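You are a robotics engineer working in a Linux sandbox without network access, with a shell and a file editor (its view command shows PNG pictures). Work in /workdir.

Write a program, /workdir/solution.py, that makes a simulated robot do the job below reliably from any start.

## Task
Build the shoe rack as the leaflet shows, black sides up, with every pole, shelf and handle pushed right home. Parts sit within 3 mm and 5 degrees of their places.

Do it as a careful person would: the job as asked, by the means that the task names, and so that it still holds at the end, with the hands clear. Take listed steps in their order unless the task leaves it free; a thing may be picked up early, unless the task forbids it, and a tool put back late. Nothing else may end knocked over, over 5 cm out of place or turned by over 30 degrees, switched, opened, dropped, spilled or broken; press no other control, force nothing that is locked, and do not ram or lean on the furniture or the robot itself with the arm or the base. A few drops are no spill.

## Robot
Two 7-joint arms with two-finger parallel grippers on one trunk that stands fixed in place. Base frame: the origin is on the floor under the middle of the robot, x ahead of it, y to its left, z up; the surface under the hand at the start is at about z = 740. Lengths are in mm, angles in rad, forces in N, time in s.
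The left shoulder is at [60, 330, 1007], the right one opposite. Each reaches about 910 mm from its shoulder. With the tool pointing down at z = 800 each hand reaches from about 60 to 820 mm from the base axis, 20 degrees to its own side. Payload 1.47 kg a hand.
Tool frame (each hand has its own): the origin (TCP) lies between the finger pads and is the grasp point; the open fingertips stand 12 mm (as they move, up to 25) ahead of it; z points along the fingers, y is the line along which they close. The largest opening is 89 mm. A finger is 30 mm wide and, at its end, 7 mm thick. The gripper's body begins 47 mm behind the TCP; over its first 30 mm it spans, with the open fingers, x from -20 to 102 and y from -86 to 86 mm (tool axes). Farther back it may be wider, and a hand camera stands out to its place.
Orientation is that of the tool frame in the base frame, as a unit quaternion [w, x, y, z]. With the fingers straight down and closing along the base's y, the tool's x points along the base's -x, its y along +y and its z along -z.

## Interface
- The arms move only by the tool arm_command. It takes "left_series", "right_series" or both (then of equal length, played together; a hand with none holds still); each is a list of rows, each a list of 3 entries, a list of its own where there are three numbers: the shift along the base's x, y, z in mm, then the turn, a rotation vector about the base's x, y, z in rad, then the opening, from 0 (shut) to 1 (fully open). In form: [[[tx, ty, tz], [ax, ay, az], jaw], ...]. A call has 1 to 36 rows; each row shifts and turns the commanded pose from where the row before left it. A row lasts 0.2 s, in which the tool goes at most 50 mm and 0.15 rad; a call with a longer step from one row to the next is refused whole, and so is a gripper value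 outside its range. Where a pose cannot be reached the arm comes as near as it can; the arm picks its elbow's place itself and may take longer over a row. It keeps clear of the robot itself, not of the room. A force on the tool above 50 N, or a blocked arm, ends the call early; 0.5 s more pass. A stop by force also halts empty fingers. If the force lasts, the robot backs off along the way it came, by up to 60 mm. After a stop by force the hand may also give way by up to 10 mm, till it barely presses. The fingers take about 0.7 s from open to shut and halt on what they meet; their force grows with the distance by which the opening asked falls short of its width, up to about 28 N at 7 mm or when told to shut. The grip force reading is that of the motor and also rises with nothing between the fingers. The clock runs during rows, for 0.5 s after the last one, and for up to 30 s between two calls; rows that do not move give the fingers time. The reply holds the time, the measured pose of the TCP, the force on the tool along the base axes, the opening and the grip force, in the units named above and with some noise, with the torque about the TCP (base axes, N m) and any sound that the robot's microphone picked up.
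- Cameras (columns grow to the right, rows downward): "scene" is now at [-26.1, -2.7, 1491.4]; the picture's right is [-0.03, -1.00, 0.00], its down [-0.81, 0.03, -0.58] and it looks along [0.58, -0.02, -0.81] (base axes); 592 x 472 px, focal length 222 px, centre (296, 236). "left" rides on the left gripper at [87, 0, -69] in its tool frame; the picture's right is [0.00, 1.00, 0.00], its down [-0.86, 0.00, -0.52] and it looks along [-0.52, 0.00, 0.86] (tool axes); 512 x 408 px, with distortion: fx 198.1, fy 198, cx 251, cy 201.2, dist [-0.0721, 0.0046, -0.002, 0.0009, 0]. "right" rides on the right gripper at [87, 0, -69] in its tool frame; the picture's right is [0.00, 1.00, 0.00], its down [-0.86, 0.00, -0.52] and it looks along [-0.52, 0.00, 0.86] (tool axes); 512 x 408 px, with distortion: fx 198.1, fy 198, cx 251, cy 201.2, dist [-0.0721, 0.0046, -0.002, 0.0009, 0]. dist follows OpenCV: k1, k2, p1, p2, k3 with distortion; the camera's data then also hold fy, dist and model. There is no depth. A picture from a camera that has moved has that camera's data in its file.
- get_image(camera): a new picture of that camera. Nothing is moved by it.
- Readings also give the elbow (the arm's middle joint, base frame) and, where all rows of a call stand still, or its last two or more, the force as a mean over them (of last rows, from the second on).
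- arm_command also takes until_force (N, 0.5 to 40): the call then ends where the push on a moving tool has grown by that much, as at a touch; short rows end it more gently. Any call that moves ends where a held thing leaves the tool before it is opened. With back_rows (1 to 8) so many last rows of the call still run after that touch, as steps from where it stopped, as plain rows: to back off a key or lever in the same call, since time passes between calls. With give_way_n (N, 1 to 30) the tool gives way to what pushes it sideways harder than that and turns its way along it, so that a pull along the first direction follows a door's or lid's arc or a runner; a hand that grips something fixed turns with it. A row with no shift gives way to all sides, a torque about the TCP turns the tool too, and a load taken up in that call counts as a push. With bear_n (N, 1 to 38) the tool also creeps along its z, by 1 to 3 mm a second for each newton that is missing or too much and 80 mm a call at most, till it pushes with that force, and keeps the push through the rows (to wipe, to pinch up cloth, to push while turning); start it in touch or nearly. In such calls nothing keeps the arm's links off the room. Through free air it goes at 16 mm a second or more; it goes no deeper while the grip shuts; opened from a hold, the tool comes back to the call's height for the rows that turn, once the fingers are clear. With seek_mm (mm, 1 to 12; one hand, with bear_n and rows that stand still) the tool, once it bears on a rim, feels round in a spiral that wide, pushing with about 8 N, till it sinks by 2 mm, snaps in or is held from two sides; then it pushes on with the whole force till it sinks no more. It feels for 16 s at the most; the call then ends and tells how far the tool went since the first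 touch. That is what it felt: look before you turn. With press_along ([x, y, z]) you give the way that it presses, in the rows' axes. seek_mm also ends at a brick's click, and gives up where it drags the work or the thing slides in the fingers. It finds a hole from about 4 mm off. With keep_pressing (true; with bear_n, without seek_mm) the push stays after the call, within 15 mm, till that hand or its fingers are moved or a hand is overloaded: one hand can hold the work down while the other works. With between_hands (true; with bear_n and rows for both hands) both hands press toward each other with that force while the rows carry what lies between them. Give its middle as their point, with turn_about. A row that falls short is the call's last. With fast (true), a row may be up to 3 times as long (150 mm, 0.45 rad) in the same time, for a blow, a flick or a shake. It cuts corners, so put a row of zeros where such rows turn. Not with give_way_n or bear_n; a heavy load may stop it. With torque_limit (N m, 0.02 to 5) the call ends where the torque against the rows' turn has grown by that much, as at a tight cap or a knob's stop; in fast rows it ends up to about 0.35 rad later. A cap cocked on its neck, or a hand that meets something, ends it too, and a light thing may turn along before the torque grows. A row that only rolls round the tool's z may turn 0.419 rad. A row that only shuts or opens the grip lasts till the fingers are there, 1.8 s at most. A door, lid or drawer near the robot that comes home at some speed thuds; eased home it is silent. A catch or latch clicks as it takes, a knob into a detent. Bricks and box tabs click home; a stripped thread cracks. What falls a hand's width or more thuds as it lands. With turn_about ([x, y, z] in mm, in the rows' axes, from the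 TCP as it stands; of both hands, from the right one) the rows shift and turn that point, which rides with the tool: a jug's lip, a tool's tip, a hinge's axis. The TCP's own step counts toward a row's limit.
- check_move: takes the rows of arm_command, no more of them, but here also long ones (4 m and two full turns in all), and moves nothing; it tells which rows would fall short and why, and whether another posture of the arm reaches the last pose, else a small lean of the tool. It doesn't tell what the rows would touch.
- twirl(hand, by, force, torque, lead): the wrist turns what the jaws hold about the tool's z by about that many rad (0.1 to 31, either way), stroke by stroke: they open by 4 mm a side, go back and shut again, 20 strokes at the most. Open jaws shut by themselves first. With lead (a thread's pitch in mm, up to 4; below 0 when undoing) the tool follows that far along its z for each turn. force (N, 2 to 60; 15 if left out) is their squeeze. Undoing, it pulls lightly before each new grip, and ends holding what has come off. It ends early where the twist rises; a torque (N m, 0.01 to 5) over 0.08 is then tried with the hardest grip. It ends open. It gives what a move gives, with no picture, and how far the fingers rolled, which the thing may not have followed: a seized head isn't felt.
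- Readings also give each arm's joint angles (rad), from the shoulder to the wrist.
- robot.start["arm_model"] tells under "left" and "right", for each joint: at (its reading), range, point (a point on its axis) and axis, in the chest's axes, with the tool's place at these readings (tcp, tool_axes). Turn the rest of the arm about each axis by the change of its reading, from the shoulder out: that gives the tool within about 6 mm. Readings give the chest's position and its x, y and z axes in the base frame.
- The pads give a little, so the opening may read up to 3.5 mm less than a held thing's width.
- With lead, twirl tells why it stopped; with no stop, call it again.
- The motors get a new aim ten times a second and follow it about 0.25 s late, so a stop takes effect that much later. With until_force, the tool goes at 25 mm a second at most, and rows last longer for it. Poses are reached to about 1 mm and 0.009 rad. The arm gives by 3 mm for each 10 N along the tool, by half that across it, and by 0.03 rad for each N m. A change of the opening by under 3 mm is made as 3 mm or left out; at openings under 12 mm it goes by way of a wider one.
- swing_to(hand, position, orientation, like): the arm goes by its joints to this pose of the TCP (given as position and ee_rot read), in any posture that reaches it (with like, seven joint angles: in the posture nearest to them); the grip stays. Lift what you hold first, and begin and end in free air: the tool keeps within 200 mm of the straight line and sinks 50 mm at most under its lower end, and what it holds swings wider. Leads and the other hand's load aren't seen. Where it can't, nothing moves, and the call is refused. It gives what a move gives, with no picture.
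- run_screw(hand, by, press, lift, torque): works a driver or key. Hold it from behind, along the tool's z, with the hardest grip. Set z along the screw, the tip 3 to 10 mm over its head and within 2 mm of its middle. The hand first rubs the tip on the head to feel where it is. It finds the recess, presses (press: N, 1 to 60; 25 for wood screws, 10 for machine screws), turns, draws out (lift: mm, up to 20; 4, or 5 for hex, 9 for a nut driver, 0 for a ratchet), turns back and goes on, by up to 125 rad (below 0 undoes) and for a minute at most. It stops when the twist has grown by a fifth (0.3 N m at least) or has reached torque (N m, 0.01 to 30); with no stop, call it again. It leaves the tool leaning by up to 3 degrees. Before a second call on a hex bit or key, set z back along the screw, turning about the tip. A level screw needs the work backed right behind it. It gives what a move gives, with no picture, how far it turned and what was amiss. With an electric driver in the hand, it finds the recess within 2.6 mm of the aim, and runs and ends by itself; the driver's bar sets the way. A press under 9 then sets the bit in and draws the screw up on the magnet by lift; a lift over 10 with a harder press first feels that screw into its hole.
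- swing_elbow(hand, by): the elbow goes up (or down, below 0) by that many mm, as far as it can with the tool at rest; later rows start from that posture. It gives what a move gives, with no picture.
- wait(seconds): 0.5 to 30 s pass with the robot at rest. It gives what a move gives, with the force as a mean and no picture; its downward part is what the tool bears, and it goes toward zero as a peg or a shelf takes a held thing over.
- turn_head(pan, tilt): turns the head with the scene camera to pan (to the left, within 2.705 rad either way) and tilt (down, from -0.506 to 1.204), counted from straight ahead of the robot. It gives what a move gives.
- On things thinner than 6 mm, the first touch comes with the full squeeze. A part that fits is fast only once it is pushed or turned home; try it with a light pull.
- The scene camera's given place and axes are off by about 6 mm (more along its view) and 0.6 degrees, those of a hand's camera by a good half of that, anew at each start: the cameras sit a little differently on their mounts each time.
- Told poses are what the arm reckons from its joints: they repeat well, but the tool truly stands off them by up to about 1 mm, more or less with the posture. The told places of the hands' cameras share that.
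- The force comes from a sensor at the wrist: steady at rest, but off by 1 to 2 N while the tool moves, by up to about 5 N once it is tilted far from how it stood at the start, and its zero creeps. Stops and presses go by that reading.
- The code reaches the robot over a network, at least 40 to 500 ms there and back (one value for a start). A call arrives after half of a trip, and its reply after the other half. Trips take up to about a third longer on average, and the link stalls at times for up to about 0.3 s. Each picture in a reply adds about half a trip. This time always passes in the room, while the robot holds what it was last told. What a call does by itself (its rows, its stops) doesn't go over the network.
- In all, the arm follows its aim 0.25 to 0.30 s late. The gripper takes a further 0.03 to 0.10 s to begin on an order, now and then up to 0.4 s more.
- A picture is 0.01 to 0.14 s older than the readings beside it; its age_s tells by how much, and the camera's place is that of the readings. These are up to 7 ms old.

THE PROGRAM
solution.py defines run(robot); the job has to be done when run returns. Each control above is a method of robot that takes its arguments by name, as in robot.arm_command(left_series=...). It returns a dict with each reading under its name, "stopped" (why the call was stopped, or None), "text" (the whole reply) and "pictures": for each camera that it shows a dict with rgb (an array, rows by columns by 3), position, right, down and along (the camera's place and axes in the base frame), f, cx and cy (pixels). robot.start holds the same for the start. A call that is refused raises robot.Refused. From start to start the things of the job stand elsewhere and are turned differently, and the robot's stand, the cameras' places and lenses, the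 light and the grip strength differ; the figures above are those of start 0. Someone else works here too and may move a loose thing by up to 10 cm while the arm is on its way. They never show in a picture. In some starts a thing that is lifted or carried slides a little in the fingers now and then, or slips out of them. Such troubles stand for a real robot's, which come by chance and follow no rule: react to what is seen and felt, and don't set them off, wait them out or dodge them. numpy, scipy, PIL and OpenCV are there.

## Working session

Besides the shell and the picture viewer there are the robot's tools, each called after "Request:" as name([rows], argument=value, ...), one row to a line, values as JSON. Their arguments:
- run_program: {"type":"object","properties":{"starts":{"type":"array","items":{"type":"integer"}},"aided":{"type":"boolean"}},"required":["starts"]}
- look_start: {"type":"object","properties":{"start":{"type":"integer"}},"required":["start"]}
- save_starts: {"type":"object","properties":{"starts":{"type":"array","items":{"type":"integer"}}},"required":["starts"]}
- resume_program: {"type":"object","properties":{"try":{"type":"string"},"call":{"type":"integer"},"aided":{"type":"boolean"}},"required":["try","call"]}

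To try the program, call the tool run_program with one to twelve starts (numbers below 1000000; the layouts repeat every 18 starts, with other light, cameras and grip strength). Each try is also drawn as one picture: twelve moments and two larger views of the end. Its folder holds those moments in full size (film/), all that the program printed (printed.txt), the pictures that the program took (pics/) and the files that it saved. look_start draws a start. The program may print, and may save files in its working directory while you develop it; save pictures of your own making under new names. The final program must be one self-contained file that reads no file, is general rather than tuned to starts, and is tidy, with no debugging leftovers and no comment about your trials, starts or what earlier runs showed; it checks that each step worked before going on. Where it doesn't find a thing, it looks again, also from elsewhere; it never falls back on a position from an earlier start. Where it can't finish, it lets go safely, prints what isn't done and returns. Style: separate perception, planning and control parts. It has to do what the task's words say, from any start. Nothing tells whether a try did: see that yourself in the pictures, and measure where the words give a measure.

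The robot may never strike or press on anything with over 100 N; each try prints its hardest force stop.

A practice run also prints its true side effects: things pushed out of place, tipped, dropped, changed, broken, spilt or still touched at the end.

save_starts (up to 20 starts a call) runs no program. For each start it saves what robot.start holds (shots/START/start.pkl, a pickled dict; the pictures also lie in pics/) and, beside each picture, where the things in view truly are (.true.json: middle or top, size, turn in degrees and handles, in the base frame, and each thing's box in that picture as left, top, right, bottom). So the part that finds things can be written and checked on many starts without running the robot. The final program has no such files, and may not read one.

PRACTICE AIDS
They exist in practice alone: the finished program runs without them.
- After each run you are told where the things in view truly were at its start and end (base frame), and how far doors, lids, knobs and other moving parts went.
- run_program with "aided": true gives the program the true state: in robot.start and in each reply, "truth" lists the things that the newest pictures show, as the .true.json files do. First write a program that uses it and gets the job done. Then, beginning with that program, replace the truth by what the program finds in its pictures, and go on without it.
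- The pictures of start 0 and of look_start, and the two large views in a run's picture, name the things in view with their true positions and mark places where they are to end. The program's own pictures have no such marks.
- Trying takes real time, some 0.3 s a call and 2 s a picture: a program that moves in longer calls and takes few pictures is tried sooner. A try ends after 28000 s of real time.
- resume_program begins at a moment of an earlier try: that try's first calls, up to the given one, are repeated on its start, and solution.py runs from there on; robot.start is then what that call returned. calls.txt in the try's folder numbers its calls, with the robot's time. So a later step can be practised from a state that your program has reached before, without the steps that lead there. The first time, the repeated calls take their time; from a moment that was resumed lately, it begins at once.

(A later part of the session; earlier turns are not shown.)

```bash
cd /workdir; cat src/b_see.py
```

```text
# ======================================================================================
# Perception
# ======================================================================================

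LIGHT, WOOD = 0, 1


class View:
    """A picture with its camera: samples brightness and wood colour at points in space."""

    def __init__(self, picture, pose=None):
        self.pose = self.told_pose(picture) if pose is None else pose
        self.focal = np.array([picture["f"], picture.get("fy", picture["f"])], np.float32)
        self.centre = np.array([picture["cx"], picture["cy"]], np.float32)
        self.distortion = [float(k) for k in picture.get("dist", np.zeros(5))]
        rgb = np.asarray(picture["rgb"], np.float32)
        light = rgb.mean(axis=2)
        bright = np.percentile(light, 85)
        white = np.median(rgb[light > 0.8 * bright], axis=0)
        smooth = cv2.GaussianBlur(rgb / white, (0, 0), 0.7)
        wood = (smooth[..., 0] - smooth[..., 2]) / (smooth[..., 0] + smooth[..., 2] + 0.15)
        self.layers = np.dstack([light / bright, 2 * wood]).astype(np.float32)

    @staticmethod
    def told_pose(picture):
        return frame(picture["position"], picture["along"], picture["right"])

    @property
    def eye(self):
        return origin_of(self.pose)

    def project(self, points):
        """Pixel positions of points; far outside the picture for those behind the camera."""
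        local = (np.asarray(points, np.float32) - self.eye.astype(np.float32)) @ self.pose[:3, :3].astype(np.float32)
        depth = np.maximum(local[..., 2], 1e-2)
        x, y = np.clip(local[..., 0] / depth, -2.4, 2.4), np.clip(local[..., 1] / depth, -2.4, 2.4)
        k1, k2, p1, p2, k3 = self.distortion
        r2 = x * x + y * y
        gain = 1 + r2 * (k1 + r2 * (k2 + r2 * k3)) + 2 * (p1 * y + p2 * x)
        return np.stack([x * gain + p2 * r2, y * gain + p1 * r2], axis=-1) * self.focal + self.centre

    def sample(self, pixels, layer):
        """Values at rows of pixel positions, from the layer named for each row; NaN where unseen."""
        pixels = np.ascontiguousarray(pixels, np.float32)
        values = cv2.remap(self.layers, pixels, None, cv2.INTER_LINEAR, borderValue=(np.nan, np.nan))
        return np.where(np.reshape(layer, (-1, 1)) == WOOD, values[..., WOOD], values[..., LIGHT])

    def hide(self, points):
        """Leaves out the part of the picture that a convex body with these corners covers."""
        hull = cv2.convexHull(np.round(self.project(points)).astype(np.int32))
        cv2.fillConvexPoly(self.layers, hull, (np.nan, np.nan))

    def hide_gripper(self, tool, opening):
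        tip = fingertip_reach(opening)
        for sign in (1, -1):
            for half_width, part in ((15.5, [(0, tip), (8, tip), (0, tip - 45), (8, tip - 45)]),
                                     (9, [(0, tip - 14), (14, tip - 14), (0, tip - 45), (18, tip - 45)]),
                                     (13, [(0, tip - 42), (22, tip - 42), (-5, -50), (48, -50), (48, -43)])):
                points = [(x, sign * max(opening / 2 + y, 0), z) for y, z in part for x in (-half_width, half_width)]
                self.hide(place(tool, points))
        for y in range(-90, 90, 20):
            self.hide(place(tool, list(itertools.product((-22, 22), (y, y + 20), (-46, -70)))))


def fingertip_reach(opening):
    """How far the fingertips stand ahead of the TCP."""
    return 24 - 12 * (opening / 89) ** 2


# An outline is an array with a row for each bit of edge: its place, the direction in which the
# picture gets brighter (or more wood-coloured) across it, and the layer that shows it.

def edges(points, directions, layer=LIGHT):
    points, directions = np.broadcast_arrays(points, unit(directions))
    return np.column_stack([points, directions, np.full(len(points), layer)])


def ring_edges(centre, radius, count=20, layer=LIGHT):
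    """A level circle that is darker inside."""
    angles = np.arange(count) * 2 * np.pi / count
    outward = np.column_stack([np.cos(angles), np.sin(angles), 0 * angles])
    return edges(centre + radius * outward, outward, layer)


def tube_edges(a, b, radius, eye, bright, step=6):
    points = spaced(a, b, step)
    across = unit(np.cross(np.subtract(b, a), points - eye))
    sense = -1 if bright else 1
    return np.vstack([edges(points + s * radius * across, sense * s * across) for s in (1, -1)])


def dome_edges(centre, axis, radius, eye, bright, count=9):
    """The rounded end of a tube that points along axis."""
    across = unit(np.cross(axis, centre - eye))
    forward = unit(np.cross(centre - eye, across))
    angles = np.linspace(0.15, np.pi - 0.15, count)[:, None]
    outward = np.cos(angles) * across + np.sin(angles) * forward
    return edges(centre + radius * outward, -outward if bright else outward)


def board_outline(size, eye, step=16):
    """The silhouette of a wooden box that stands on its frame's origin."""
    rows = []
    for axis, sign in itertools.product((0, 1), (1, -1)):
        outward, along = sign * np.eye(3)[axis], np.eye(3)[1 - axis]
        facing = eye @ outward > size[axis] / 2
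        middle = outward * size[axis] / 2 + (0 if facing else size[2]) * UP
        half = along * (size[1 - axis] / 2 - 5)
        rows.append(edges(spaced(middle - half, middle + half, min(step, size[1 - axis] / 6)), -outward, WOOD))
    return np.vstack(rows)


def block_outline(eye, empty_holes=()):
    holes = [ring_edges(hole_in_block(hole), HOLE_RADIUS) for hole in empty_holes]
    return np.vstack([board_outline(BLOCK_SIZE, eye)] + holes)


def pole_tops_outline(eye, full_holes):
    """The block with the rounded tops of its poles, which mirror no wood."""
    tops = [hole_in_block(hole, BLOCK_FLOOR + POLE_LENGTH - POLE_RADIUS) for hole in full_holes]
    return np.vstack([board_outline(BLOCK_SIZE, eye)] + [ring_edges(top, POLE_RADIUS, 8, WOOD) for top in tops])


def stand_outline(eye):
    return board_outline(STAND_SIZE, eye)


def cloth_outline(eye):
    rows = []
    for sign in (1, -1):
        rows.append(edges(spaced((-85, sign * 183.5, CLOTH_TOP), (85, sign * 183.5, CLOTH_TOP), 12), sign * LEFT))
        rod = tube_edges((sign * 91, -172, 24), (sign * 91, 172, 24), 6, eye, bright=False, step=20)
        rows.append(rod[rod[:, 3] * sign > 0])
    return np.vstack(rows)


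def end_bar_outline(side, step):
    ys = {edge: side * HALF_LENGTH + edge * END_BAR_WIDTH / 2 for edge in (1, -1)}
    return np.vstack([edges(spaced((-78, y, END_BAR_TOP), (78, y, END_BAR_TOP), step), -edge * LEFT) for edge, y in ys.items()])


def shelf_outline(eye, open_sockets=()):
    rings = [ring_edges(corner(*signs), SOCKET_BORE) for signs in open_sockets]
    return np.vstack([cloth_outline(eye), end_bar_outline(1, 12), end_bar_outline(-1, 12)] + rings)


def rack_end_outline(eye, side, fitted):
    """The cloth's long edges in one half of a shelf, and the end bar or else the panel or handle that stands over it."""
    cloth = cloth_outline(eye)
    rows = [cloth[(cloth[:, 1] * side > -40) & (np.abs(cloth[:, 1]) < 180)]]
    if fitted == "panel":
        rows += [tube_edges(corner(x, side, SHELF_HEIGHT + 45), corner(x, side, SHELF_HEIGHT + PANEL_HEIGHT),
                            SLEEVE_RADIUS, eye, bright=False) for x in (1, -1)]
    elif fitted == "handle":
        bar = [corner(x, side, SHELF_HEIGHT + HANDLE_HEIGHT) for x in (0.8, -0.8)]
        rows.append(tube_edges(*bar, HANDLE_RADIUS, eye, bright=True, step=8))
    else:
        rows.append(end_bar_outline(side, 8))
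    return np.vstack(rows)


def half_handle_outline(eye, leg):
    """In a handle's frame, x leads from between the collars' seats to the bar, and y along the bar."""
    y = leg * HALF_SPAN
    parts = ((POLE_RADIUS - PEG_LENGTH, -5, POLE_RADIUS), (2, COLLAR_LENGTH - 2, COLLAR_RADIUS),
             (COLLAR_LENGTH + 3, HANDLE_HEIGHT - HANDLE_BEND, HANDLE_RADIUS))
    rows = [tube_edges((start, y, 0), (end, y, 0), radius, eye, True, 3) for start, end, radius in parts]
    rows.append(tube_edges((HANDLE_HEIGHT, leg * 3, 0), (HANDLE_HEIGHT, y - leg * HANDLE_BEND, 0), HANDLE_RADIUS, eye, True, 5))
    return np.vstack(rows + [dome_edges(np.array([POLE_RADIUS - PEG_LENGTH, y, 0]), -AHEAD, POLE_RADIUS, eye, True)])


def handle_outline(eye):
    return np.vstack([half_handle_outline(eye, leg) for leg in (1, -1)])


def search(view, outline, poses, width, contrast=0.12):
    """Scores each pose by how clearly the outline shows there, width mm to either side of its edges."""
    rows = outline(place(inverse(poses[len(poses) // 2]), view.eye))
    scores = []
    for batch in np.array_split(np.asarray(poses, np.float32), len(poses) // 2000 + 1):
        sides = []
        for sense in (1, -1):
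            points = np.column_stack([rows[:, :3] + sense * width * rows[:, 3:6], np.ones(len(rows))])
            placed = (points.astype(np.float32) @ batch[:, :3].reshape(-1, 4).T).reshape(len(rows), -1, 3)
            sides.append(view.sample(view.project(placed), rows[:, 6]))
        scores.append(np.nan_to_num(np.tanh((sides[0] - sides[1]) / contrast)).mean(axis=0))
    return np.concatenate(scores)


def poses_around(pose, reach, step, yaw_reach=0.0, yaw_step=1.0):
    """A grid of poses shifted in a pose's own xy plane and turned about its z."""
    def grid(limit, stride):
        return np.arange(-int(limit / stride), int(limit / stride) + 1) * stride

    xs, ys = (grid(limit, step) for limit in np.broadcast_to(reach, 2))
    offsets = np.array(list(itertools.product(xs, ys, [0]))) @ pose[:3, :3].T
    turned = np.array([pose @ turn(yaw * UP) for yaw in grid(yaw_reach, yaw_step)])
    poses = np.repeat(turned[:, None], len(offsets), axis=1)
    poses[:, :, :3, 3] += offsets
    return poses.reshape(-1, 4, 4)


def best_pose(view, outline, poses, width, contrast=0.12):
    scores = search(view, outline, poses, width, contrast)
    return poses[np.argmax(scores)], float(scores.max())


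def measure_edges(view, rows, pose, reach):
    """For each bit of edge: its place, its normal in the picture, the offset (px) and strength found."""
    points = place(pose, rows[:, :3])
    pixels = view.project(points)
    normals = rows[:, 3:6] @ pose[:3, :3].T
    across = view.project(points + 0.5 * normals) - pixels
    sight = unit(points - view.eye)
    tangents = np.where(np.abs(rows[:, 5:6]) < 1e-9, np.cross(pose[:3, 2], normals), np.cross(sight, normals))
    along = unit(view.project(points + 0.5 * unit(tangents)) - pixels)
    across = unit(across - along * np.sum(across * along, axis=1, keepdims=True))
    offsets = np.arange(-reach - 1.5, reach + 1.51, 0.5)
    spots = pixels[:, None] + offsets[:, None] * across[:, None]
    profile = sum(view.sample(spots + k * along[:, None], rows[:, 6]) for k in (-0.7, 0, 0.7)) / 3
    seen = np.isfinite(profile).all(axis=1)
    profile = np.nan_to_num(profile)
    slope = (profile[:, 4:] + profile[:, 3:-1] - profile[:, 1:-3] - profile[:, :-4]) / 3
    offsets = offsets[2:-2]
    is_peak = (slope[:, 1:-1] >= slope[:, :-2]) & (slope[:, 1:-1] >= slope[:, 2:])
    appeal = is_peak * np.sqrt(np.maximum(slope[:, 1:-1], 0)) * np.exp(-0.5 * (offsets[1:-1] / reach) ** 2)
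    peak = np.argmax(appeal, axis=1) + 1
    before, top, after = (slope[np.arange(len(rows)), peak + k] for k in (-1, 0, 1))
    found = offsets[peak] + 0.25 * np.clip((after - before) / np.maximum(2 * top - before - after, 1e-9), -1, 1)
    strength = np.where(appeal.max(axis=1) > 0, top, 0)
    return points[seen], across[seen], found[seen], strength[seen]


def fit(view, outline, pose, spread, reaches=(4, 3, 2, 1.5, 1.5), faint=0.02, pivot=(0, 0, 0)):
    """Draws a pose onto the edges in the view.

    spread says how far the pose may be off along and about its own axes. Blur shifts all edges to
    their bright or dark side alike, so that shift is fitted too. Returns the pose and the share of
    the outline that edges back.
    """
    spread, probes = np.asarray(spread, float), np.repeat([0.5, 2e-3], 3)
    start, change, support = pose, np.zeros(7), 0.0
    for reach in reaches:
        rows = outline(place(inverse(pose), view.eye))
        points, across, offsets, strength = measure_edges(view, rows, pose, reach)
        local = place(inverse(pose), points)
        moves = [view.project(place(nudge(pose, probe, pivot), local)) - view.project(points) for probe in np.diag(probes)]
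        slopes = np.column_stack([np.einsum("kni,ni->nk", moves, across) / probes * spread, np.full(len(offsets), 0.4)])
        weights = strength ** 2 / (strength ** 2 + faint ** 2)
        step, change[6] = np.zeros(7), 0
        for scale in (reach, reach / 2, reach / 2.5, reach / 2.5):
            trust = weights / (1 + ((offsets - slopes @ step) / scale) ** 2) ** 2 / 0.5 ** 2
            step = np.linalg.solve(slopes.T * trust @ slopes + np.eye(7), slopes.T * trust @ offsets - change)
        change += step
        pose = nudge(start, change[:6] * spread, pivot)
        support = float(np.sum(weights * (np.abs(offsets - slopes @ step) < 0.8)) / len(rows))
    return pose, support


def find_on_table(view, outline, guess, reach, yaw_reach, step=6.0, contrast=0.12):
    """Searches round a guess for a thing that lies on the table. Returns its pose and a score."""
    pose, score = best_pose(view, outline, poses_around(guess, reach, step, yaw_reach, step / 150), step, contrast)
    pose, _ = best_pose(view, outline, poses_around(pose, step, step / 3, step / 150, step / 450), step / 2, contrast)
    pose, _ = fit(view, outline, pose, (3, 3, 0, 0, 0, 0.02), (3, 2, 2))
    return pose, score


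def find_block(view, guess, full_holes):
    """The pose of the block, or None. Its ends may merge with a stand, so the poles settle its place lengthwise."""
    pose, score = find_on_table(view, block_outline, guess, 110, 10 * DEG, 5, 0.3)
    with_tops = functools.partial(pole_tops_outline, full_holes=full_holes)
    pose, _ = best_pose(view, with_tops, poses_around(pose, (0, 60), 1.0), 4, 0.3)
    return fit(view, block_outline, pose, (2, 2, 0, 0, 0, 0.005), (2, 1.5))[0] if score > 0.5 else None


def find_stand(view, guess):
    """The pose of a panel stand, or None."""
    pose, score = find_on_table(view, stand_outline, guess, 70, 10 * DEG, 5, 0.3)
    return pose if score > 0.4 else None


def find_bore(view, guess, radius, reach, rim=1.6, contrast=0.15):
    """The middle of a dark, level opening near a guess and at the guess's height, or None."""
    def mouth(eye):
        return ring_edges(np.zeros(3), radius)

    pose, score = best_pose(view, mouth, poses_around(shift(guess), reach, 1.0), rim, contrast)
    if score < 0.7:
        return None
    pose, _ = best_pose(view, mouth, poses_around(pose, 2, 0.5), rim / 2, 2 * contrast)
    pose, support = fit(view, mouth, pose, (2, 2, 0, 0, 0, 0), (2, 1.5, 1.5), faint=contrast / 7.5)
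    return origin_of(pose) if support > 0.65 else None


def find_sockets(view, shelf, reach, corners=CORNERS):
    """The sockets of a shelf that the view shows, by corner."""
    found = {signs: find_bore(view, place(shelf, corner(*signs)), SOCKET_BORE, reach) for signs in corners}
    return {signs: spot for signs, spot in found.items() if spot is not None}


def find_panel(view, guess, reach):
    """The pose of the middle of an upright panel's top edge, by the mouths of its sleeves, or None."""
    local = [(-HALF_SPAN, 0, 0), (HALF_SPAN, 0, 0)]
    mouths = [find_bore(view, spot, SLEEVE_BORE, reach, 1.1, 0.04) for spot in place(guess, local)]
    if mouths[0] is None or mouths[1] is None or abs(np.linalg.norm(mouths[1] - mouths[0]) - 2 * HALF_SPAN) > 4:
        return None
    return match_level(guess, local, mouths, np.ones(2))


def match_level(pose, local, seen, weights):
    """Shifts and turns a pose about the vertical so that its local points fall on those seen."""
    placed, seen = place(pose, local), np.asarray(seen)
    middle, seen_middle = (np.average(points, axis=0, weights=weights) for points in (placed, seen))
    a, b = placed - middle, seen - seen_middle
    yaw = np.arctan2(weights @ np.cross(a, b)[:, 2], weights @ np.sum(a[:, :2] * b[:, :2], axis=1) + 1e-9)
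    return shift((seen_middle - middle) * (1, 1, 0)) @ turn(yaw * UP, middle) @ pose


def settle_on_sockets(view, shelf, sockets):
    """The shelf's pose that agrees with the sockets seen; near ones count most."""
    weights = np.array([np.linalg.norm(spot - view.eye) ** -4 for spot in sockets.values()])
    return match_level(shelf, [corner(*signs) for signs in sockets], list(sockets.values()), weights / weights.sum())


def find_shelf_outline(view, guess, reach=120, yaw_reach=15 * DEG):
    """A level shelf, by its cloth and then its end bars. Returns the pose and the share backed by edges."""
    pose, _ = find_on_table(view, cloth_outline, guess, reach, yaw_reach)
    pose, _ = best_pose(view, shelf_outline, poses_around(pose, (4, 80), 2.0, 0.01, 0.005), 2.5)
    return fit(view, shelf_outline, pose, (3, 3, 0, 0, 0, 0.02), (3, 2, 1.5))


def find_rack_end(view, guess, side, fitted):
    """A level shelf that is known to a few mm, by its end under the camera. Returns the pose and the share backed."""
    outline = functools.partial(rack_end_outline, side=side, fitted=fitted)
    pose, _ = best_pose(view, outline, poses_around(guess, (0, 16), 0.5), 2.5, 0.3)
    return fit(view, outline, pose, (2, 2, 0, 0, 0, 0.005), (2, 1.5, 1.5), pivot=corner(0, side))


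def find_held_shelf(view, guess, held_side):
    """The pose of a shelf that hangs by one end bar, from a view of its other end, or None."""
    far = [signs for signs in CORNERS if signs[1] != held_side]
    outline, pivot = functools.partial(shelf_outline, open_sockets=far), corner(0, held_side, END_BAR_TOP)
    candidates = []
    for pitches in np.split(np.arange(-40, 40) * 0.005 * held_side, 10):
        steps = itertools.product(np.arange(-4.5, 4.6, 1.5), pitches, np.arange(-0.04, 0.041, 0.004))
        poses = np.array([nudge(guess, (0, y, 0, pitch, 0, yaw), pivot) for y, pitch, yaw in steps])
        pose, _ = best_pose(view, outline, poses, 2.0)
        candidates.append(fit(view, outline, pose, (1, 2, 1, 0.02, 0.01, 0.02), (3, 2, 1.5), pivot=pivot))
    for pose, _ in sorted(candidates, key=lambda candidate: -candidate[1])[:3]:
        sockets = find_sockets(view, pose, 3, far)
        if len(sockets) == 2 and abs(np.linalg.norm(np.subtract(*sockets.values())) - 2 * HALF_SPAN) < 3:
            return settle_on_sockets(view, pose, sockets)
    return None


def find_shelf(view, guess, reach=120, yaw_reach=15 * DEG):
    """A level shelf, by its outline and then its sockets. Returns the pose and the sockets, or None."""
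    pose, _ = find_shelf_outline(view, guess, reach, yaw_reach)
    sockets = find_sockets(view, pose, 8)
    while len(sockets) >= 2:
        settled = settle_on_sockets(view, pose, sockets)
        misfit = {signs: np.linalg.norm(place(settled, corner(*signs)) - spot) / np.linalg.norm(spot - view.eye)
                  for signs, spot in sockets.items()}
        worst = max(misfit, key=misfit.get)
        if misfit[worst] < 0.02:
            return settled, sockets
        del sockets[worst]
    return None


def find_handle(view, guess, reach, yaw_reach):
    """The pose of a handle that lies on the table, or None."""
    pose, score = find_on_table(view, handle_outline, guess, reach, yaw_reach, 5.0, 0.06)
    return pose if score > 0.55 else None


def shows_handle_at(view, pose, leg):
    """Whether the half of a handle with this leg shows where the pose puts it."""
    return search(view, functools.partial(half_handle_outline, leg=leg), np.array([pose]), 4.0, 0.06)[0] > 0.6


def find_held_handle(view, guess, leg):
    """The pose of a handle that is held by its bar, from one leg in front of a dark shelf, or None.

    So near the camera, any error of its mount shows. The outline may therefore shift freely, but of
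    that fit only the slide along the bar is kept, and the roll round it as far as it is beyond doubt.
    """
    outline, pivot = functools.partial(half_handle_outline, leg=leg), np.array([HANDLE_HEIGHT, leg * 60, 0])
    steps = itertools.product(np.arange(-3, 3.1, 1.5), np.arange(-16, 16.1, 1.0), np.arange(-0.4, 0.41, 0.02))
    pose, _ = best_pose(view, outline, np.array([nudge(guess, (x, y, 0, 0, roll, 0), pivot) for x, y, roll in steps]), 1.5)
    pose, support = fit(view, outline, pose, (3, 3, 3, 0.01, 0.05, 0.01), (6, 4, 3, 3, 3), pivot=pivot)
    change = inverse(guess) @ pose
    slide, roll = place(change, pivot)[1] - pivot[1], difference(np.eye(4), change)[1][1]
    roll -= np.clip(roll, -1.5 * DEG, 1.5 * DEG)
    return nudge(guess, (0, slide, 0, 0, roll, 0), pivot) if support > 0.5 else None


def solve_mount(sightings, shelf):
    """How a hand camera truly sits, from its sightings of a shelf's sockets from several poses.

    A sighting is the camera's assumed pose, a corner and the direction to it in the camera's axes.
    Returns the step from the assumed pose to the true one, the shelf's pose and the typical misfit.
    """
    def shelf_at(values):
        return nudge(shelf, (values[6], values[7], 0, 0, 0, values[8]))

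    def misfits(values):
        gaps = []
        for camera, signs, direction in sightings:
            spot = place(inverse(nudge(camera, values[:6])) @ shelf_at(values), corner(*signs))
            gaps.append((unit(spot) - direction) * 250)
        return np.concatenate(gaps + [values[:3] / 12, values[3:6] / 0.02])

    result = least_squares(misfits, np.zeros(9), loss="cauchy", f_scale=0.7, x_scale=[1, 1, 1] + [4e-3] * 3 + [1, 1, 4e-3])
    return result.x[:6], shelf_at(result.x), float(np.median(np.linalg.norm(result.fun[:-6].reshape(-1, 3), axis=1)))


class Cameras:
    """Takes pictures. A hand camera's pose is the hand's pose with the camera's mount on it."""

    def __init__(self, robot, tools):
        self.robot = robot
        self.head = np.array(robot.start["head pan, tilt"])
        self.mount = {hand: inverse(tools[hand]) @ View.told_pose(robot.start["pictures"][hand]) for hand in HANDS}

    def overview(self, pan=0.0, tilt=0.0):
        """A picture from the head, turned by this much from how it stood at the start."""
        aim = np.add(self.robot.start["head pan, tilt"], (pan, tilt))
        if np.abs(aim - self.head).max() > 0.01:
            self.robot.turn_head(pan=float(aim[0]), tilt=float(np.clip(aim[1], -0.5, 1.2)))
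            self.head = aim
        return View(self.robot.get_image(camera="scene")["pictures"]["scene"])

    def from_hand(self, hand, tool, opening):
        view = View(self.robot.get_image(camera=hand)["pictures"][hand], tool @ self.mount[hand])
        view.hide_gripper(tool, opening)
        return view
```

```bash
cd /workdir; cat src/c_plan.py src/d_move.py
```

```text
# ======================================================================================
# Planning
# ======================================================================================

UPPER_ARM, FOREARM = 297.7, 351.1
WRIST_BACK, WRIST_ASIDE = 247.0, 76.0
EASY_STRETCH, FAIR_STRETCH, FULL_STRETCH = 600.0, 615.0, 636.0   # from the shoulder to the wrist
EASY_FOLD, FULL_FOLD = 128.0, 108.0
CAMERA_IN_TOOL = np.array([87.0, 0.0, -69.0])


class Layout:
    """Where the parts are believed to be, and what of the rack stands."""

    def __init__(self):
        self.rack = None          # pose of the base shelf
        self.block = self.leaflet = None
        self.full_holes = list(range(8))
        self.spare_shelves, self.stands, self.spare_handles = {}, {}, {}
        self.full_slots = {hand: [-1, 1] for hand in HANDS}
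        self.top_level = 0
        self.rack_poles, self.rack_panels, self.rack_handles = [], [], []

    def fence_off_leaflet(self):
        """The leaflet leans back from behind the left spare shelf, to the left of the block."""
        to_rack = inverse(self.rack)
        behind = place(to_rack @ self.spare_shelves["left"], [corner(*signs) for signs in CORNERS])[:, 0].max()
        beside = place(to_rack @ self.block, (0, BLOCK_SIZE[1] / 2, 0))[1]
        self.leaflet = self.rack @ shift(behind + 15, beside + 20 + LEAFLET_SIZE[1] / 2, 0) @ turn(LEAFLET_LEAN * LEFT)

    def shelf(self, storey):
        return self.rack @ shift(0, 0, storey * TIER)

    def socket(self, storey, signs):
        return place(self.shelf(storey), corner(*signs))

    def open_sockets(self, storey):
        return [signs for signs in CORNERS if (storey, signs) not in self.rack_poles and signs[1] not in self.rack_handles]

    def pole_top(self, storey, signs):
        return self.socket(storey, signs) + (POLE_LENGTH - SOCKET_DEPTH) * UP

    def rack_end(self, storey, side):
        """The pose midway between the mouths of the two sockets at one end of a shelf."""
        return self.shelf(storey) @ shift(0, side * HALF_LENGTH, SHELF_HEIGHT)

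    def topmost_at(self, side):
        """What stands on this end of the top shelf, apart from poles."""
        return "handle" if side in self.rack_handles else "panel" if (self.top_level, side) in self.rack_panels else None

    def hole_floor(self, hole):
        return place(self.block, hole_in_block(hole, BLOCK_FLOOR))

    def empty_holes(self):
        return [hole for hole in range(8) if hole not in self.full_holes]

    def slot(self, hand, slot):
        """The pose of the middle of a panel's top edge; slot 1 is the one further from the rack."""
        return self.stands[hand] @ shift(0, slot * SIDE[hand] * PANEL_PITCH / 2, STAND_SIZE[2] + PANEL_HEIGHT)

    def boxes(self):
        """Everything that is in the way, by name: the pose of its foot's middle, and its size."""
        pole = (2 * POLE_RADIUS + 4, 2 * POLE_RADIUS + 4, POLE_LENGTH)
        shelf = (2 * HALF_SPAN + 17, 2 * HALF_LENGTH + 17, SHELF_HEIGHT)
        panel = (2 * (HALF_SPAN + SLEEVE_RADIUS), 2 * SLEEVE_RADIUS, PANEL_HEIGHT)
        boxes = {"table": (shift(600, 0, TABLE_Z - 40), (860, 1800, 40))}
        if self.rack is None:
            return boxes
        boxes["block"] = (self.block, BLOCK_SIZE)
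        boxes["leaflet"] = (self.leaflet, LEAFLET_SIZE)
        boxes.update({("hole", hole): (shift(self.hole_floor(hole)), pole) for hole in self.full_holes})
        boxes.update({("spare", hand): (pose, shelf) for hand, pose in self.spare_shelves.items()})
        for hand, slots in self.full_slots.items():
            boxes.update({("slot", hand, slot): (self.slot(hand, slot) @ shift(-PANEL_HEIGHT * UP), panel) for slot in slots})
        boxes.update({("shelf", storey): (self.shelf(storey), shelf) for storey in range(self.top_level + 1)})
        for storey, signs in self.rack_poles:
            boxes["pole", storey, signs] = (shift(self.pole_top(storey, signs) - POLE_LENGTH * UP), pole)
        boxes.update({("panel", storey, side): (self.rack_end(storey, side), panel) for storey, side in self.rack_panels})
        boxes.update({("handle", side): (self.rack_end(2, side), panel[:2] + (62,)) for side in self.rack_handles})
        return boxes


def tool_pose(tcp, heading, tilt):
    """Fingers down, the camera toward heading; with tilt the fingers lean that way too."""
    ahead = np.array([np.cos(heading), np.sin(heading), 0])
    return frame(tcp, np.sin(tilt) * ahead - np.cos(tilt) * UP, np.cos(tilt) * ahead + np.sin(tilt) * UP)


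def viewing_pose(target, heading, tilt, distance, off_axis=22 * DEG):
    """The tool pose from which the hand's camera sees target, that far off the fingers' direction."""
    sight = CAMERA_IN_TOOL + distance * np.array([-np.sin(off_axis), 0, np.cos(off_axis)])
    return tool_pose(target, heading, tilt) @ shift(-sight)


def stages(start, route, most_turn=0.7):
    """Cuts a route into parts, none of which turns the hand by much more than most_turn."""
    stage, turned = [], 0.0
    for goal in route:
        angle = np.linalg.norm(difference(start, goal)[1])
        count = int(angle / most_turn) + 1
        for k in range(count):
            if stage and turned + angle / count > most_turn:
                yield stage
                stage, turned = [], 0.0
            stage.append(blend(start, goal, (k + 1) / count))
            turned += angle / count
        start = goal
    yield stage


def tilts_near(liked, least, most):
    """Tilts between two limits in degrees, each with a cost that grows away from the liked one."""
    return {tilt * DEG: abs(tilt - liked) / 2.5 for tilt in range(least, most + 1, 5)}


def hand_balls(opening):
    """Balls (x, y, z, radius) in the tool frame that cover the gripper and its camera."""
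    tip, gap = fingertip_reach(opening), opening / 2
    balls = [(92, 0, -80, 20), (60, 0, -106, 10), (0, 0, -195, 41), (0, 0, -247, 48), (0, 0, -68, 25)]
    for s in (1, -1):
        balls += [(x, s * (gap + 3.5), tip - 5, 5) for x in (-10, 10)]
        balls += [(x, s * (gap + 6), tip - 22, 8) for x in (-8, 8)]
        balls += [(0, s * (gap + 9), tip - 42, 14), (0, s * (gap + 26), -48, 14), (0, s * (46 + 0.6 * gap), -52, 13)]
        balls += [(-43, s * 8, z, 15) for z in (-86, -106)]
        balls += [(0, s * 27, -70, 26), (0, s * 20, -110, 32), (0, s * 10, -150, 39)]
    return np.array(balls, float)


def rod_balls(a, b, radius):
    points = spaced(a, b, max(2 * radius, 20))
    return np.column_stack([points, np.full(len(points), radius)])


class Planner:
    """Chooses among hand poses and ways by how well the arm reaches and keeps clear."""

    def __init__(self, robot, layout):
        self.layout = layout
        chest = np.array(robot.start["chest position"])
        self.shoulder = {hand: chest + robot.start["arm_model"][hand]["point"][0] for hand in HANDS}

    def bearing(self, hand, point):
        """The direction from the shoulder to a point, seen from above."""
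        offset = point - self.shoulder[hand]
        return np.arctan2(offset[1], offset[0])

    def wrists(self, hand, poses):
        along = poses[..., :3, 2]
        back = poses[..., :3, 3] - WRIST_BACK * along
        home = self.shoulder[hand] - back
        return back + WRIST_ASIDE * unit(home - along * np.sum(home * along, axis=-1, keepdims=True))

    def stretch(self, hand, poses):
        return np.linalg.norm(self.wrists(hand, poses) - self.shoulder[hand], axis=-1)

    def elbow_droop(self, hand, pose, elbow):
        """How far the elbow is under the highest place that it can have with the hand at this pose."""
        line = unit(self.wrists(hand, pose) - self.shoulder[hand])
        arm = elbow - self.shoulder[hand]
        bulge = arm - line * (arm @ line)
        return np.linalg.norm(bulge) * np.hypot(line[0], line[1]) - bulge[2]

    def balls(self, hand, poses, opening, load=None):
        """For each pose, balls that cover the hand, what it holds, the wrist and the forearm."""
        local = hand_balls(opening) if load is None else np.vstack([hand_balls(opening), load])
        centres = np.einsum("nij,kj->nki", poses[:, :3, :3], local[:, :3]) + poses[:, None, :3, 3]
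        wrists = self.wrists(hand, poses)
        home = unit(self.shoulder[hand] - wrists)
        rise = unit(UP - home * home[:, 2:])
        span = self.stretch(hand, poses)[:, None]
        angle = np.arccos(np.clip((FOREARM ** 2 + span ** 2 - UPPER_ARM ** 2) / (2 * FOREARM * span), -1, 1)) + 0.15
        lengths = np.array([0, 60, 120, 180, 240, 300])[None, :, None]
        arm = wrists[:, None] + lengths * (np.cos(angle) * home + np.sin(angle) * rise)[:, None]
        return np.concatenate([centres, arm], axis=1), np.concatenate([local[:, 3], [56, 50, 48, 48, 52, 56]])

    def gaps(self, hand, poses, opening, load=None, ignore=()):
        """For each pose, the least distance between the arm with its load and anything else."""
        centres, radii = self.balls(hand, poses, opening, load)
        least = np.full(len(poses), np.inf)
        for name, (foot, size) in self.layout.boxes().items():
            if name not in ignore:
                outside = np.abs(place(inverse(foot @ shift(0, 0, size[2] / 2)), centres)) - np.divide(size, 2)
                distance = np.linalg.norm(np.maximum(outside, 0), axis=-1) + np.minimum(outside.max(axis=-1), 0)
                least = np.minimum(least, (distance - radii).min(axis=1))
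        return least

    def strain(self, hand, path, opening, load=None, ignore=(), margin=25.0):
        """What speaks against a path: coming near things, and stretching or folding the arm far."""
        poses = [path[0]]
        for start, end in zip(path, path[1:]):
            offset, rotation = difference(start, end)
            count = int(max(np.linalg.norm(offset) / 25, np.linalg.norm(rotation) / 0.12)) + 1
            poses += [blend(start, end, (k + 1) / count) for k in range(count)]
        poses = np.array(poses)
        gaps, stretch = self.gaps(hand, poses, opening, load, ignore), self.stretch(hand, poses)
        crowding = np.sum(np.maximum(margin - gaps, 0) ** 2) / margin + 100 * max(4 - gaps.min(), 0)
        effort = max(stretch.max() - EASY_STRETCH, EASY_FOLD - stretch.min(), 0)
        excess = max(stretch.max() - FULL_STRETCH, FULL_FOLD - stretch.min(), 0)
        return crowding + effort ** 2 / 30 + 100 * excess

    def within_reach(self, hand, pose, most_tilt=0):
        """The pose, tilted by up to most_tilt degrees and then drawn toward the shoulder, as far as the arm needs."""
        home = unit((self.shoulder[hand] - origin_of(pose)) * (1, 1, 0))
        for _ in range(most_tilt // 5):
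            if self.stretch(hand, pose) > FAIR_STRETCH:
                pose = turn(5 * DEG * np.cross(UP, home), origin_of(pose)) @ pose
        for _ in range(3):
            pose = shift(home * max(self.stretch(hand, pose) - FAIR_STRETCH, 0)) @ pose
        return pose

    def route(self, hand, start, goal, opening, load=None, ignore=()):
        """Poses that lead from start to goal: straight, or up and over."""
        routes = [[goal]]
        for rise, most_tilt in itertools.product((0, 40, 80, 130, 180, 240), (0, 30)):
            height = max(start[2, 3], goal[2, 3]) + rise
            over = [self.within_reach(hand, shift((height - pose[2, 3]) * UP) @ pose, most_tilt) for pose in (start, goal)]
            routes.append(over + [goal])

        def cost(route):
            length = np.linalg.norm(np.diff([origin_of(pose) for pose in [start] + route], axis=0), axis=1).sum()
            return length / 10 + self.strain(hand, [start] + route, opening, load, ignore, margin=45.0)

        return min(routes, key=cost)

    def best_stance(self, hand, point, path_for, opening, manners, ignore=(), swings=(0, -15, 15, -30, 30, -50, 50, -75, 75)):
        """The heading and manner for working at a point; path_for gives the poses that they lead to.

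        manners holds the choices other than the heading, such as tilts, each with what speaks against it.
        """
        def cost(stance):
            swing, manner = stance
            path = path_for(self.bearing(hand, point) + swing * DEG, manner)
            return abs(swing) / 5 + manners[manner] + self.strain(hand, path, opening, None, ignore)

        swing, manner = min(itertools.product(swings, manners), key=cost)
        return self.bearing(hand, point) + swing * DEG, manner

    def best_hold(self, hand, holds, paths, opening, ignore=()):
        """Of the hand's poses on a part, in order of liking, the one that suits the part's paths best."""
        def cost(index):
            return 2 * index + sum(self.strain(hand, [pose @ holds[index] for pose in path], opening, None, ignore)
                                   for path in paths)

        return holds[min(range(len(holds)), key=cost)]

    def rest(self, hand):
        """A pose off to the hand's side, clear of the rack and of the other arm."""
        y = SIDE[hand] * 400.0 if self.layout.rack is None else self.layout.rack[1, 3] + SIDE[hand] * 440.0
        tcp = np.array([300.0, y, 1180.0])
        return tool_pose(tcp, self.bearing(hand, tcp), 0)


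# ======================================================================================
# Control
# ======================================================================================

FULL_OPENING = 89.0
MAX_ROWS = 36


class Load:
    """A part in a hand."""

    def __init__(self, tool, part, rods, source, width):
        self.taken_at = tool                   # the hand's pose when it gripped
        self.pose = inverse(tool) @ part       # the part's pose in the tool frame
        self.rods = rods                       # (start, end, radius) of rods that cover it, in its own frame
        self.source = source                   # its name in the layout
        self.width = width                     # the opening read when it is held

    def balls(self):
        return np.vstack([rod_balls(*place(self.pose, [a, b]), radius) for a, b, radius in self.rods])


class Arms:
    """Moves the hands. Rows count from the commanded pose, so that pose is tracked as the aim."""

    def __init__(self, robot):
        self.robot = robot
        self.reading = robot.start
        self.aim = {hand: self.pose(hand) for hand in HANDS}
        self.jaw = {hand: 1.0 for hand in HANDS}
        self.load = {hand: None for hand in HANDS}

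    def pose(self, hand):
        w, x, y, z = self.reading[hand + "_ee_rot"]
        return shift(self.reading[hand + "_position"]) @ turn(Rotation.from_quat([x, y, z, w]).as_rotvec())

    def force(self, hand):
        return np.array(self.reading[hand + "_contact_force"], float)

    def opening(self, hand):
        return self.reading[hand + "_opening"]

    def elbow(self, hand):
        return np.array(self.reading[hand + "_elbow"], float)

    def is_twisted(self, hand):
        """Whether the upper arm has rolled far round, which it may when it passes through the upright."""
        return abs(self.reading[hand + "_joint angles"][2]) > 0.7

    def send(self, hand, rows, **options):
        """Plays rows. Returns False if they were cut short, and raises if a part was lost."""
        for first in range(0, len(rows), MAX_ROWS):
            self.reading = self.robot.arm_command(**{hand + "_series": rows[first:first + MAX_ROWS]}, **options)
            cut_short = self.reading["stopped"] or "out of reach" in self.reading["text"]
            if cut_short:
                self.aim[hand] = self.pose(hand)
            self.check_loads()
            if cut_short:
                return False
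        return True

    def check_loads(self):
        for hand, load in self.load.items():
            if load and self.opening(hand) < load.width / 2:
                self.load[hand] = None
                raise Slip(f"the part slipped out of the {hand} hand")

    def follow(self, hand, path, stride=40.0, twist=0.13, **options):
        """Goes through poses in straight lines, at stride mm a row. Returns False if stopped."""
        rows = []
        for goal in path:
            offset, rotation = difference(self.aim[hand], goal)
            count = int(max(np.linalg.norm(offset) / stride, np.linalg.norm(rotation) / twist)) + 1
            rows += [[(offset / count).tolist(), (rotation / count).tolist(), self.jaw[hand]]] * count
            if goal is not path[-1]:
                rows.append(self.still(hand))
            self.aim[hand] = goal
        return self.send(hand, rows, **options)

    def still(self, hand):
        return [[0, 0, 0], [0, 0, 0], self.jaw[hand]]

    def travel(self, hand, path, stride=40.0, twist=0.13):
        """Goes through free air, and makes sure that the hand arrives."""
        for _ in range(3):
            self.follow(hand, path, stride, twist)
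            offset, rotation = difference(self.pose(hand), path[-1])
            if self.reading["stopped"]:
                raise Mishap(f"the {hand} arm was stopped on its way: {self.reading['stopped']}")
            if np.linalg.norm(offset) < 2 and np.linalg.norm(rotation) < 0.015:
                return
            self.aim[hand], path = self.pose(hand), path[-1:]
        if np.linalg.norm(offset) > 6:
            raise Mishap(f"the {hand} arm did not get to where it was sent")

    def move_by(self, hand, offset, stride=15.0, **options):
        return self.follow(hand, [shift(offset) @ self.aim[hand]], stride, **options)

    def align(self, hand, goal, points, tolerance=0.4):
        """Corrects the hand until these points of the tool frame are where goal would put them."""
        points = np.atleast_2d(points)
        for _ in range(4):
            placed, wanted = place(self.pose(hand), points), place(goal, points)
            if np.linalg.norm(placed - wanted, axis=1).max() < tolerance:
                return
            rotation = difference(self.pose(hand), goal)[1] * (len(points) > 1)
            fix = shift(np.mean(wanted - placed, axis=0)) @ turn(rotation, placed.mean(axis=0))
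            self.follow(hand, [fix @ self.aim[hand]], 10.0)

    def grip(self, hand, opening):
        """Sets the opening in mm (0 grips firmly), and returns the opening read."""
        self.jaw[hand] = min(opening / FULL_OPENING, 1.0)
        self.send(hand, [self.still(hand)] * 3)
        return self.opening(hand)

    def take(self, hand, part, rods, source, widths):
        """Grips a part. Returns whether the opening is one of those that fit it."""
        width = self.grip(hand, 0)
        if widths[0] < width < widths[1]:
            self.load[hand] = Load(self.pose(hand), part, rods, source, width)
        return self.load[hand] is not None

    def release(self, hand, opening):
        self.load[hand] = None
        self.grip(hand, opening)

    def touch(self, hand, offset, force=3.0, stride=2.0):
        """Moves by offset till the hand meets something. Returns whether it did."""
        return not self.move_by(hand, offset, stride, until_force=force)

    def press(self, hand, point, force, lowest, free_force):
        """Pushes a point of the tool frame straight down, till the force or the height is reached.

        The arm gives sideways under load, which is made up for at each step. Returns the point's
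        height at the end; the push stays on.
        """
        start = self.pose(hand)
        for _ in range(20):
            pose = self.pose(hand)
            spot, push = place(pose, point), self.force(hand)[2] - free_force[2]
            if push > force - 3 or spot[2] < lowest + 0.3:
                break
            sink = np.clip((force - push) / 2.8, 1, 8)
            drift = (place(start, point) - spot) * (1, 1, 0)
            fix = shift(drift - sink * UP) @ turn(difference(pose, start)[1], spot)
            if not self.follow(hand, [fix @ self.aim[hand]], 3.0):
                break
        return place(self.pose(hand), point)[2]

    def ease_off(self, hand):
        self.follow(hand, [self.pose(hand)], 6.0)

    def steady_force(self, hand):
        self.send(hand, [self.still(hand)] * 4)
        return self.force(hand)

    def is_held_back(self, hand, free_force, drag=1.4):
        """Tries what the hand holds with a light pull upward, and goes back down."""
        start, held_back = self.aim[hand], False
        for rise in (4, 7, 10):
            if not held_back:
                self.follow(hand, [shift(rise * UP) @ start], 2.0)
                held_back = free_force[2] - self.steady_force(hand)[2] > drag
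        self.follow(hand, [start], 2.0)
        return held_back

    def swing_to(self, hand, pose, bearing):
        """Goes by the joints to a pose with the camera outward, with the elbow right above the arm."""
        x, y, z, w = Rotation.from_matrix(pose[:3, :3]).as_quat()
        upright = [-SIDE[hand] * bearing, -0.5, 0.0, 1.9, 0.0, 1.7, 0.0]
        try:
            self.reading = self.robot.swing_to(hand=hand, position=origin_of(pose).tolist(), orientation=[w, x, y, z],
                                               like=upright)
            self.aim[hand] = self.pose(hand)
        except self.robot.Refused:
            self.travel(hand, [pose])

    def raise_elbow(self, hand):
        with contextlib.suppress(self.robot.Refused):
            self.reading = self.robot.swing_elbow(hand=hand, by=250)
```

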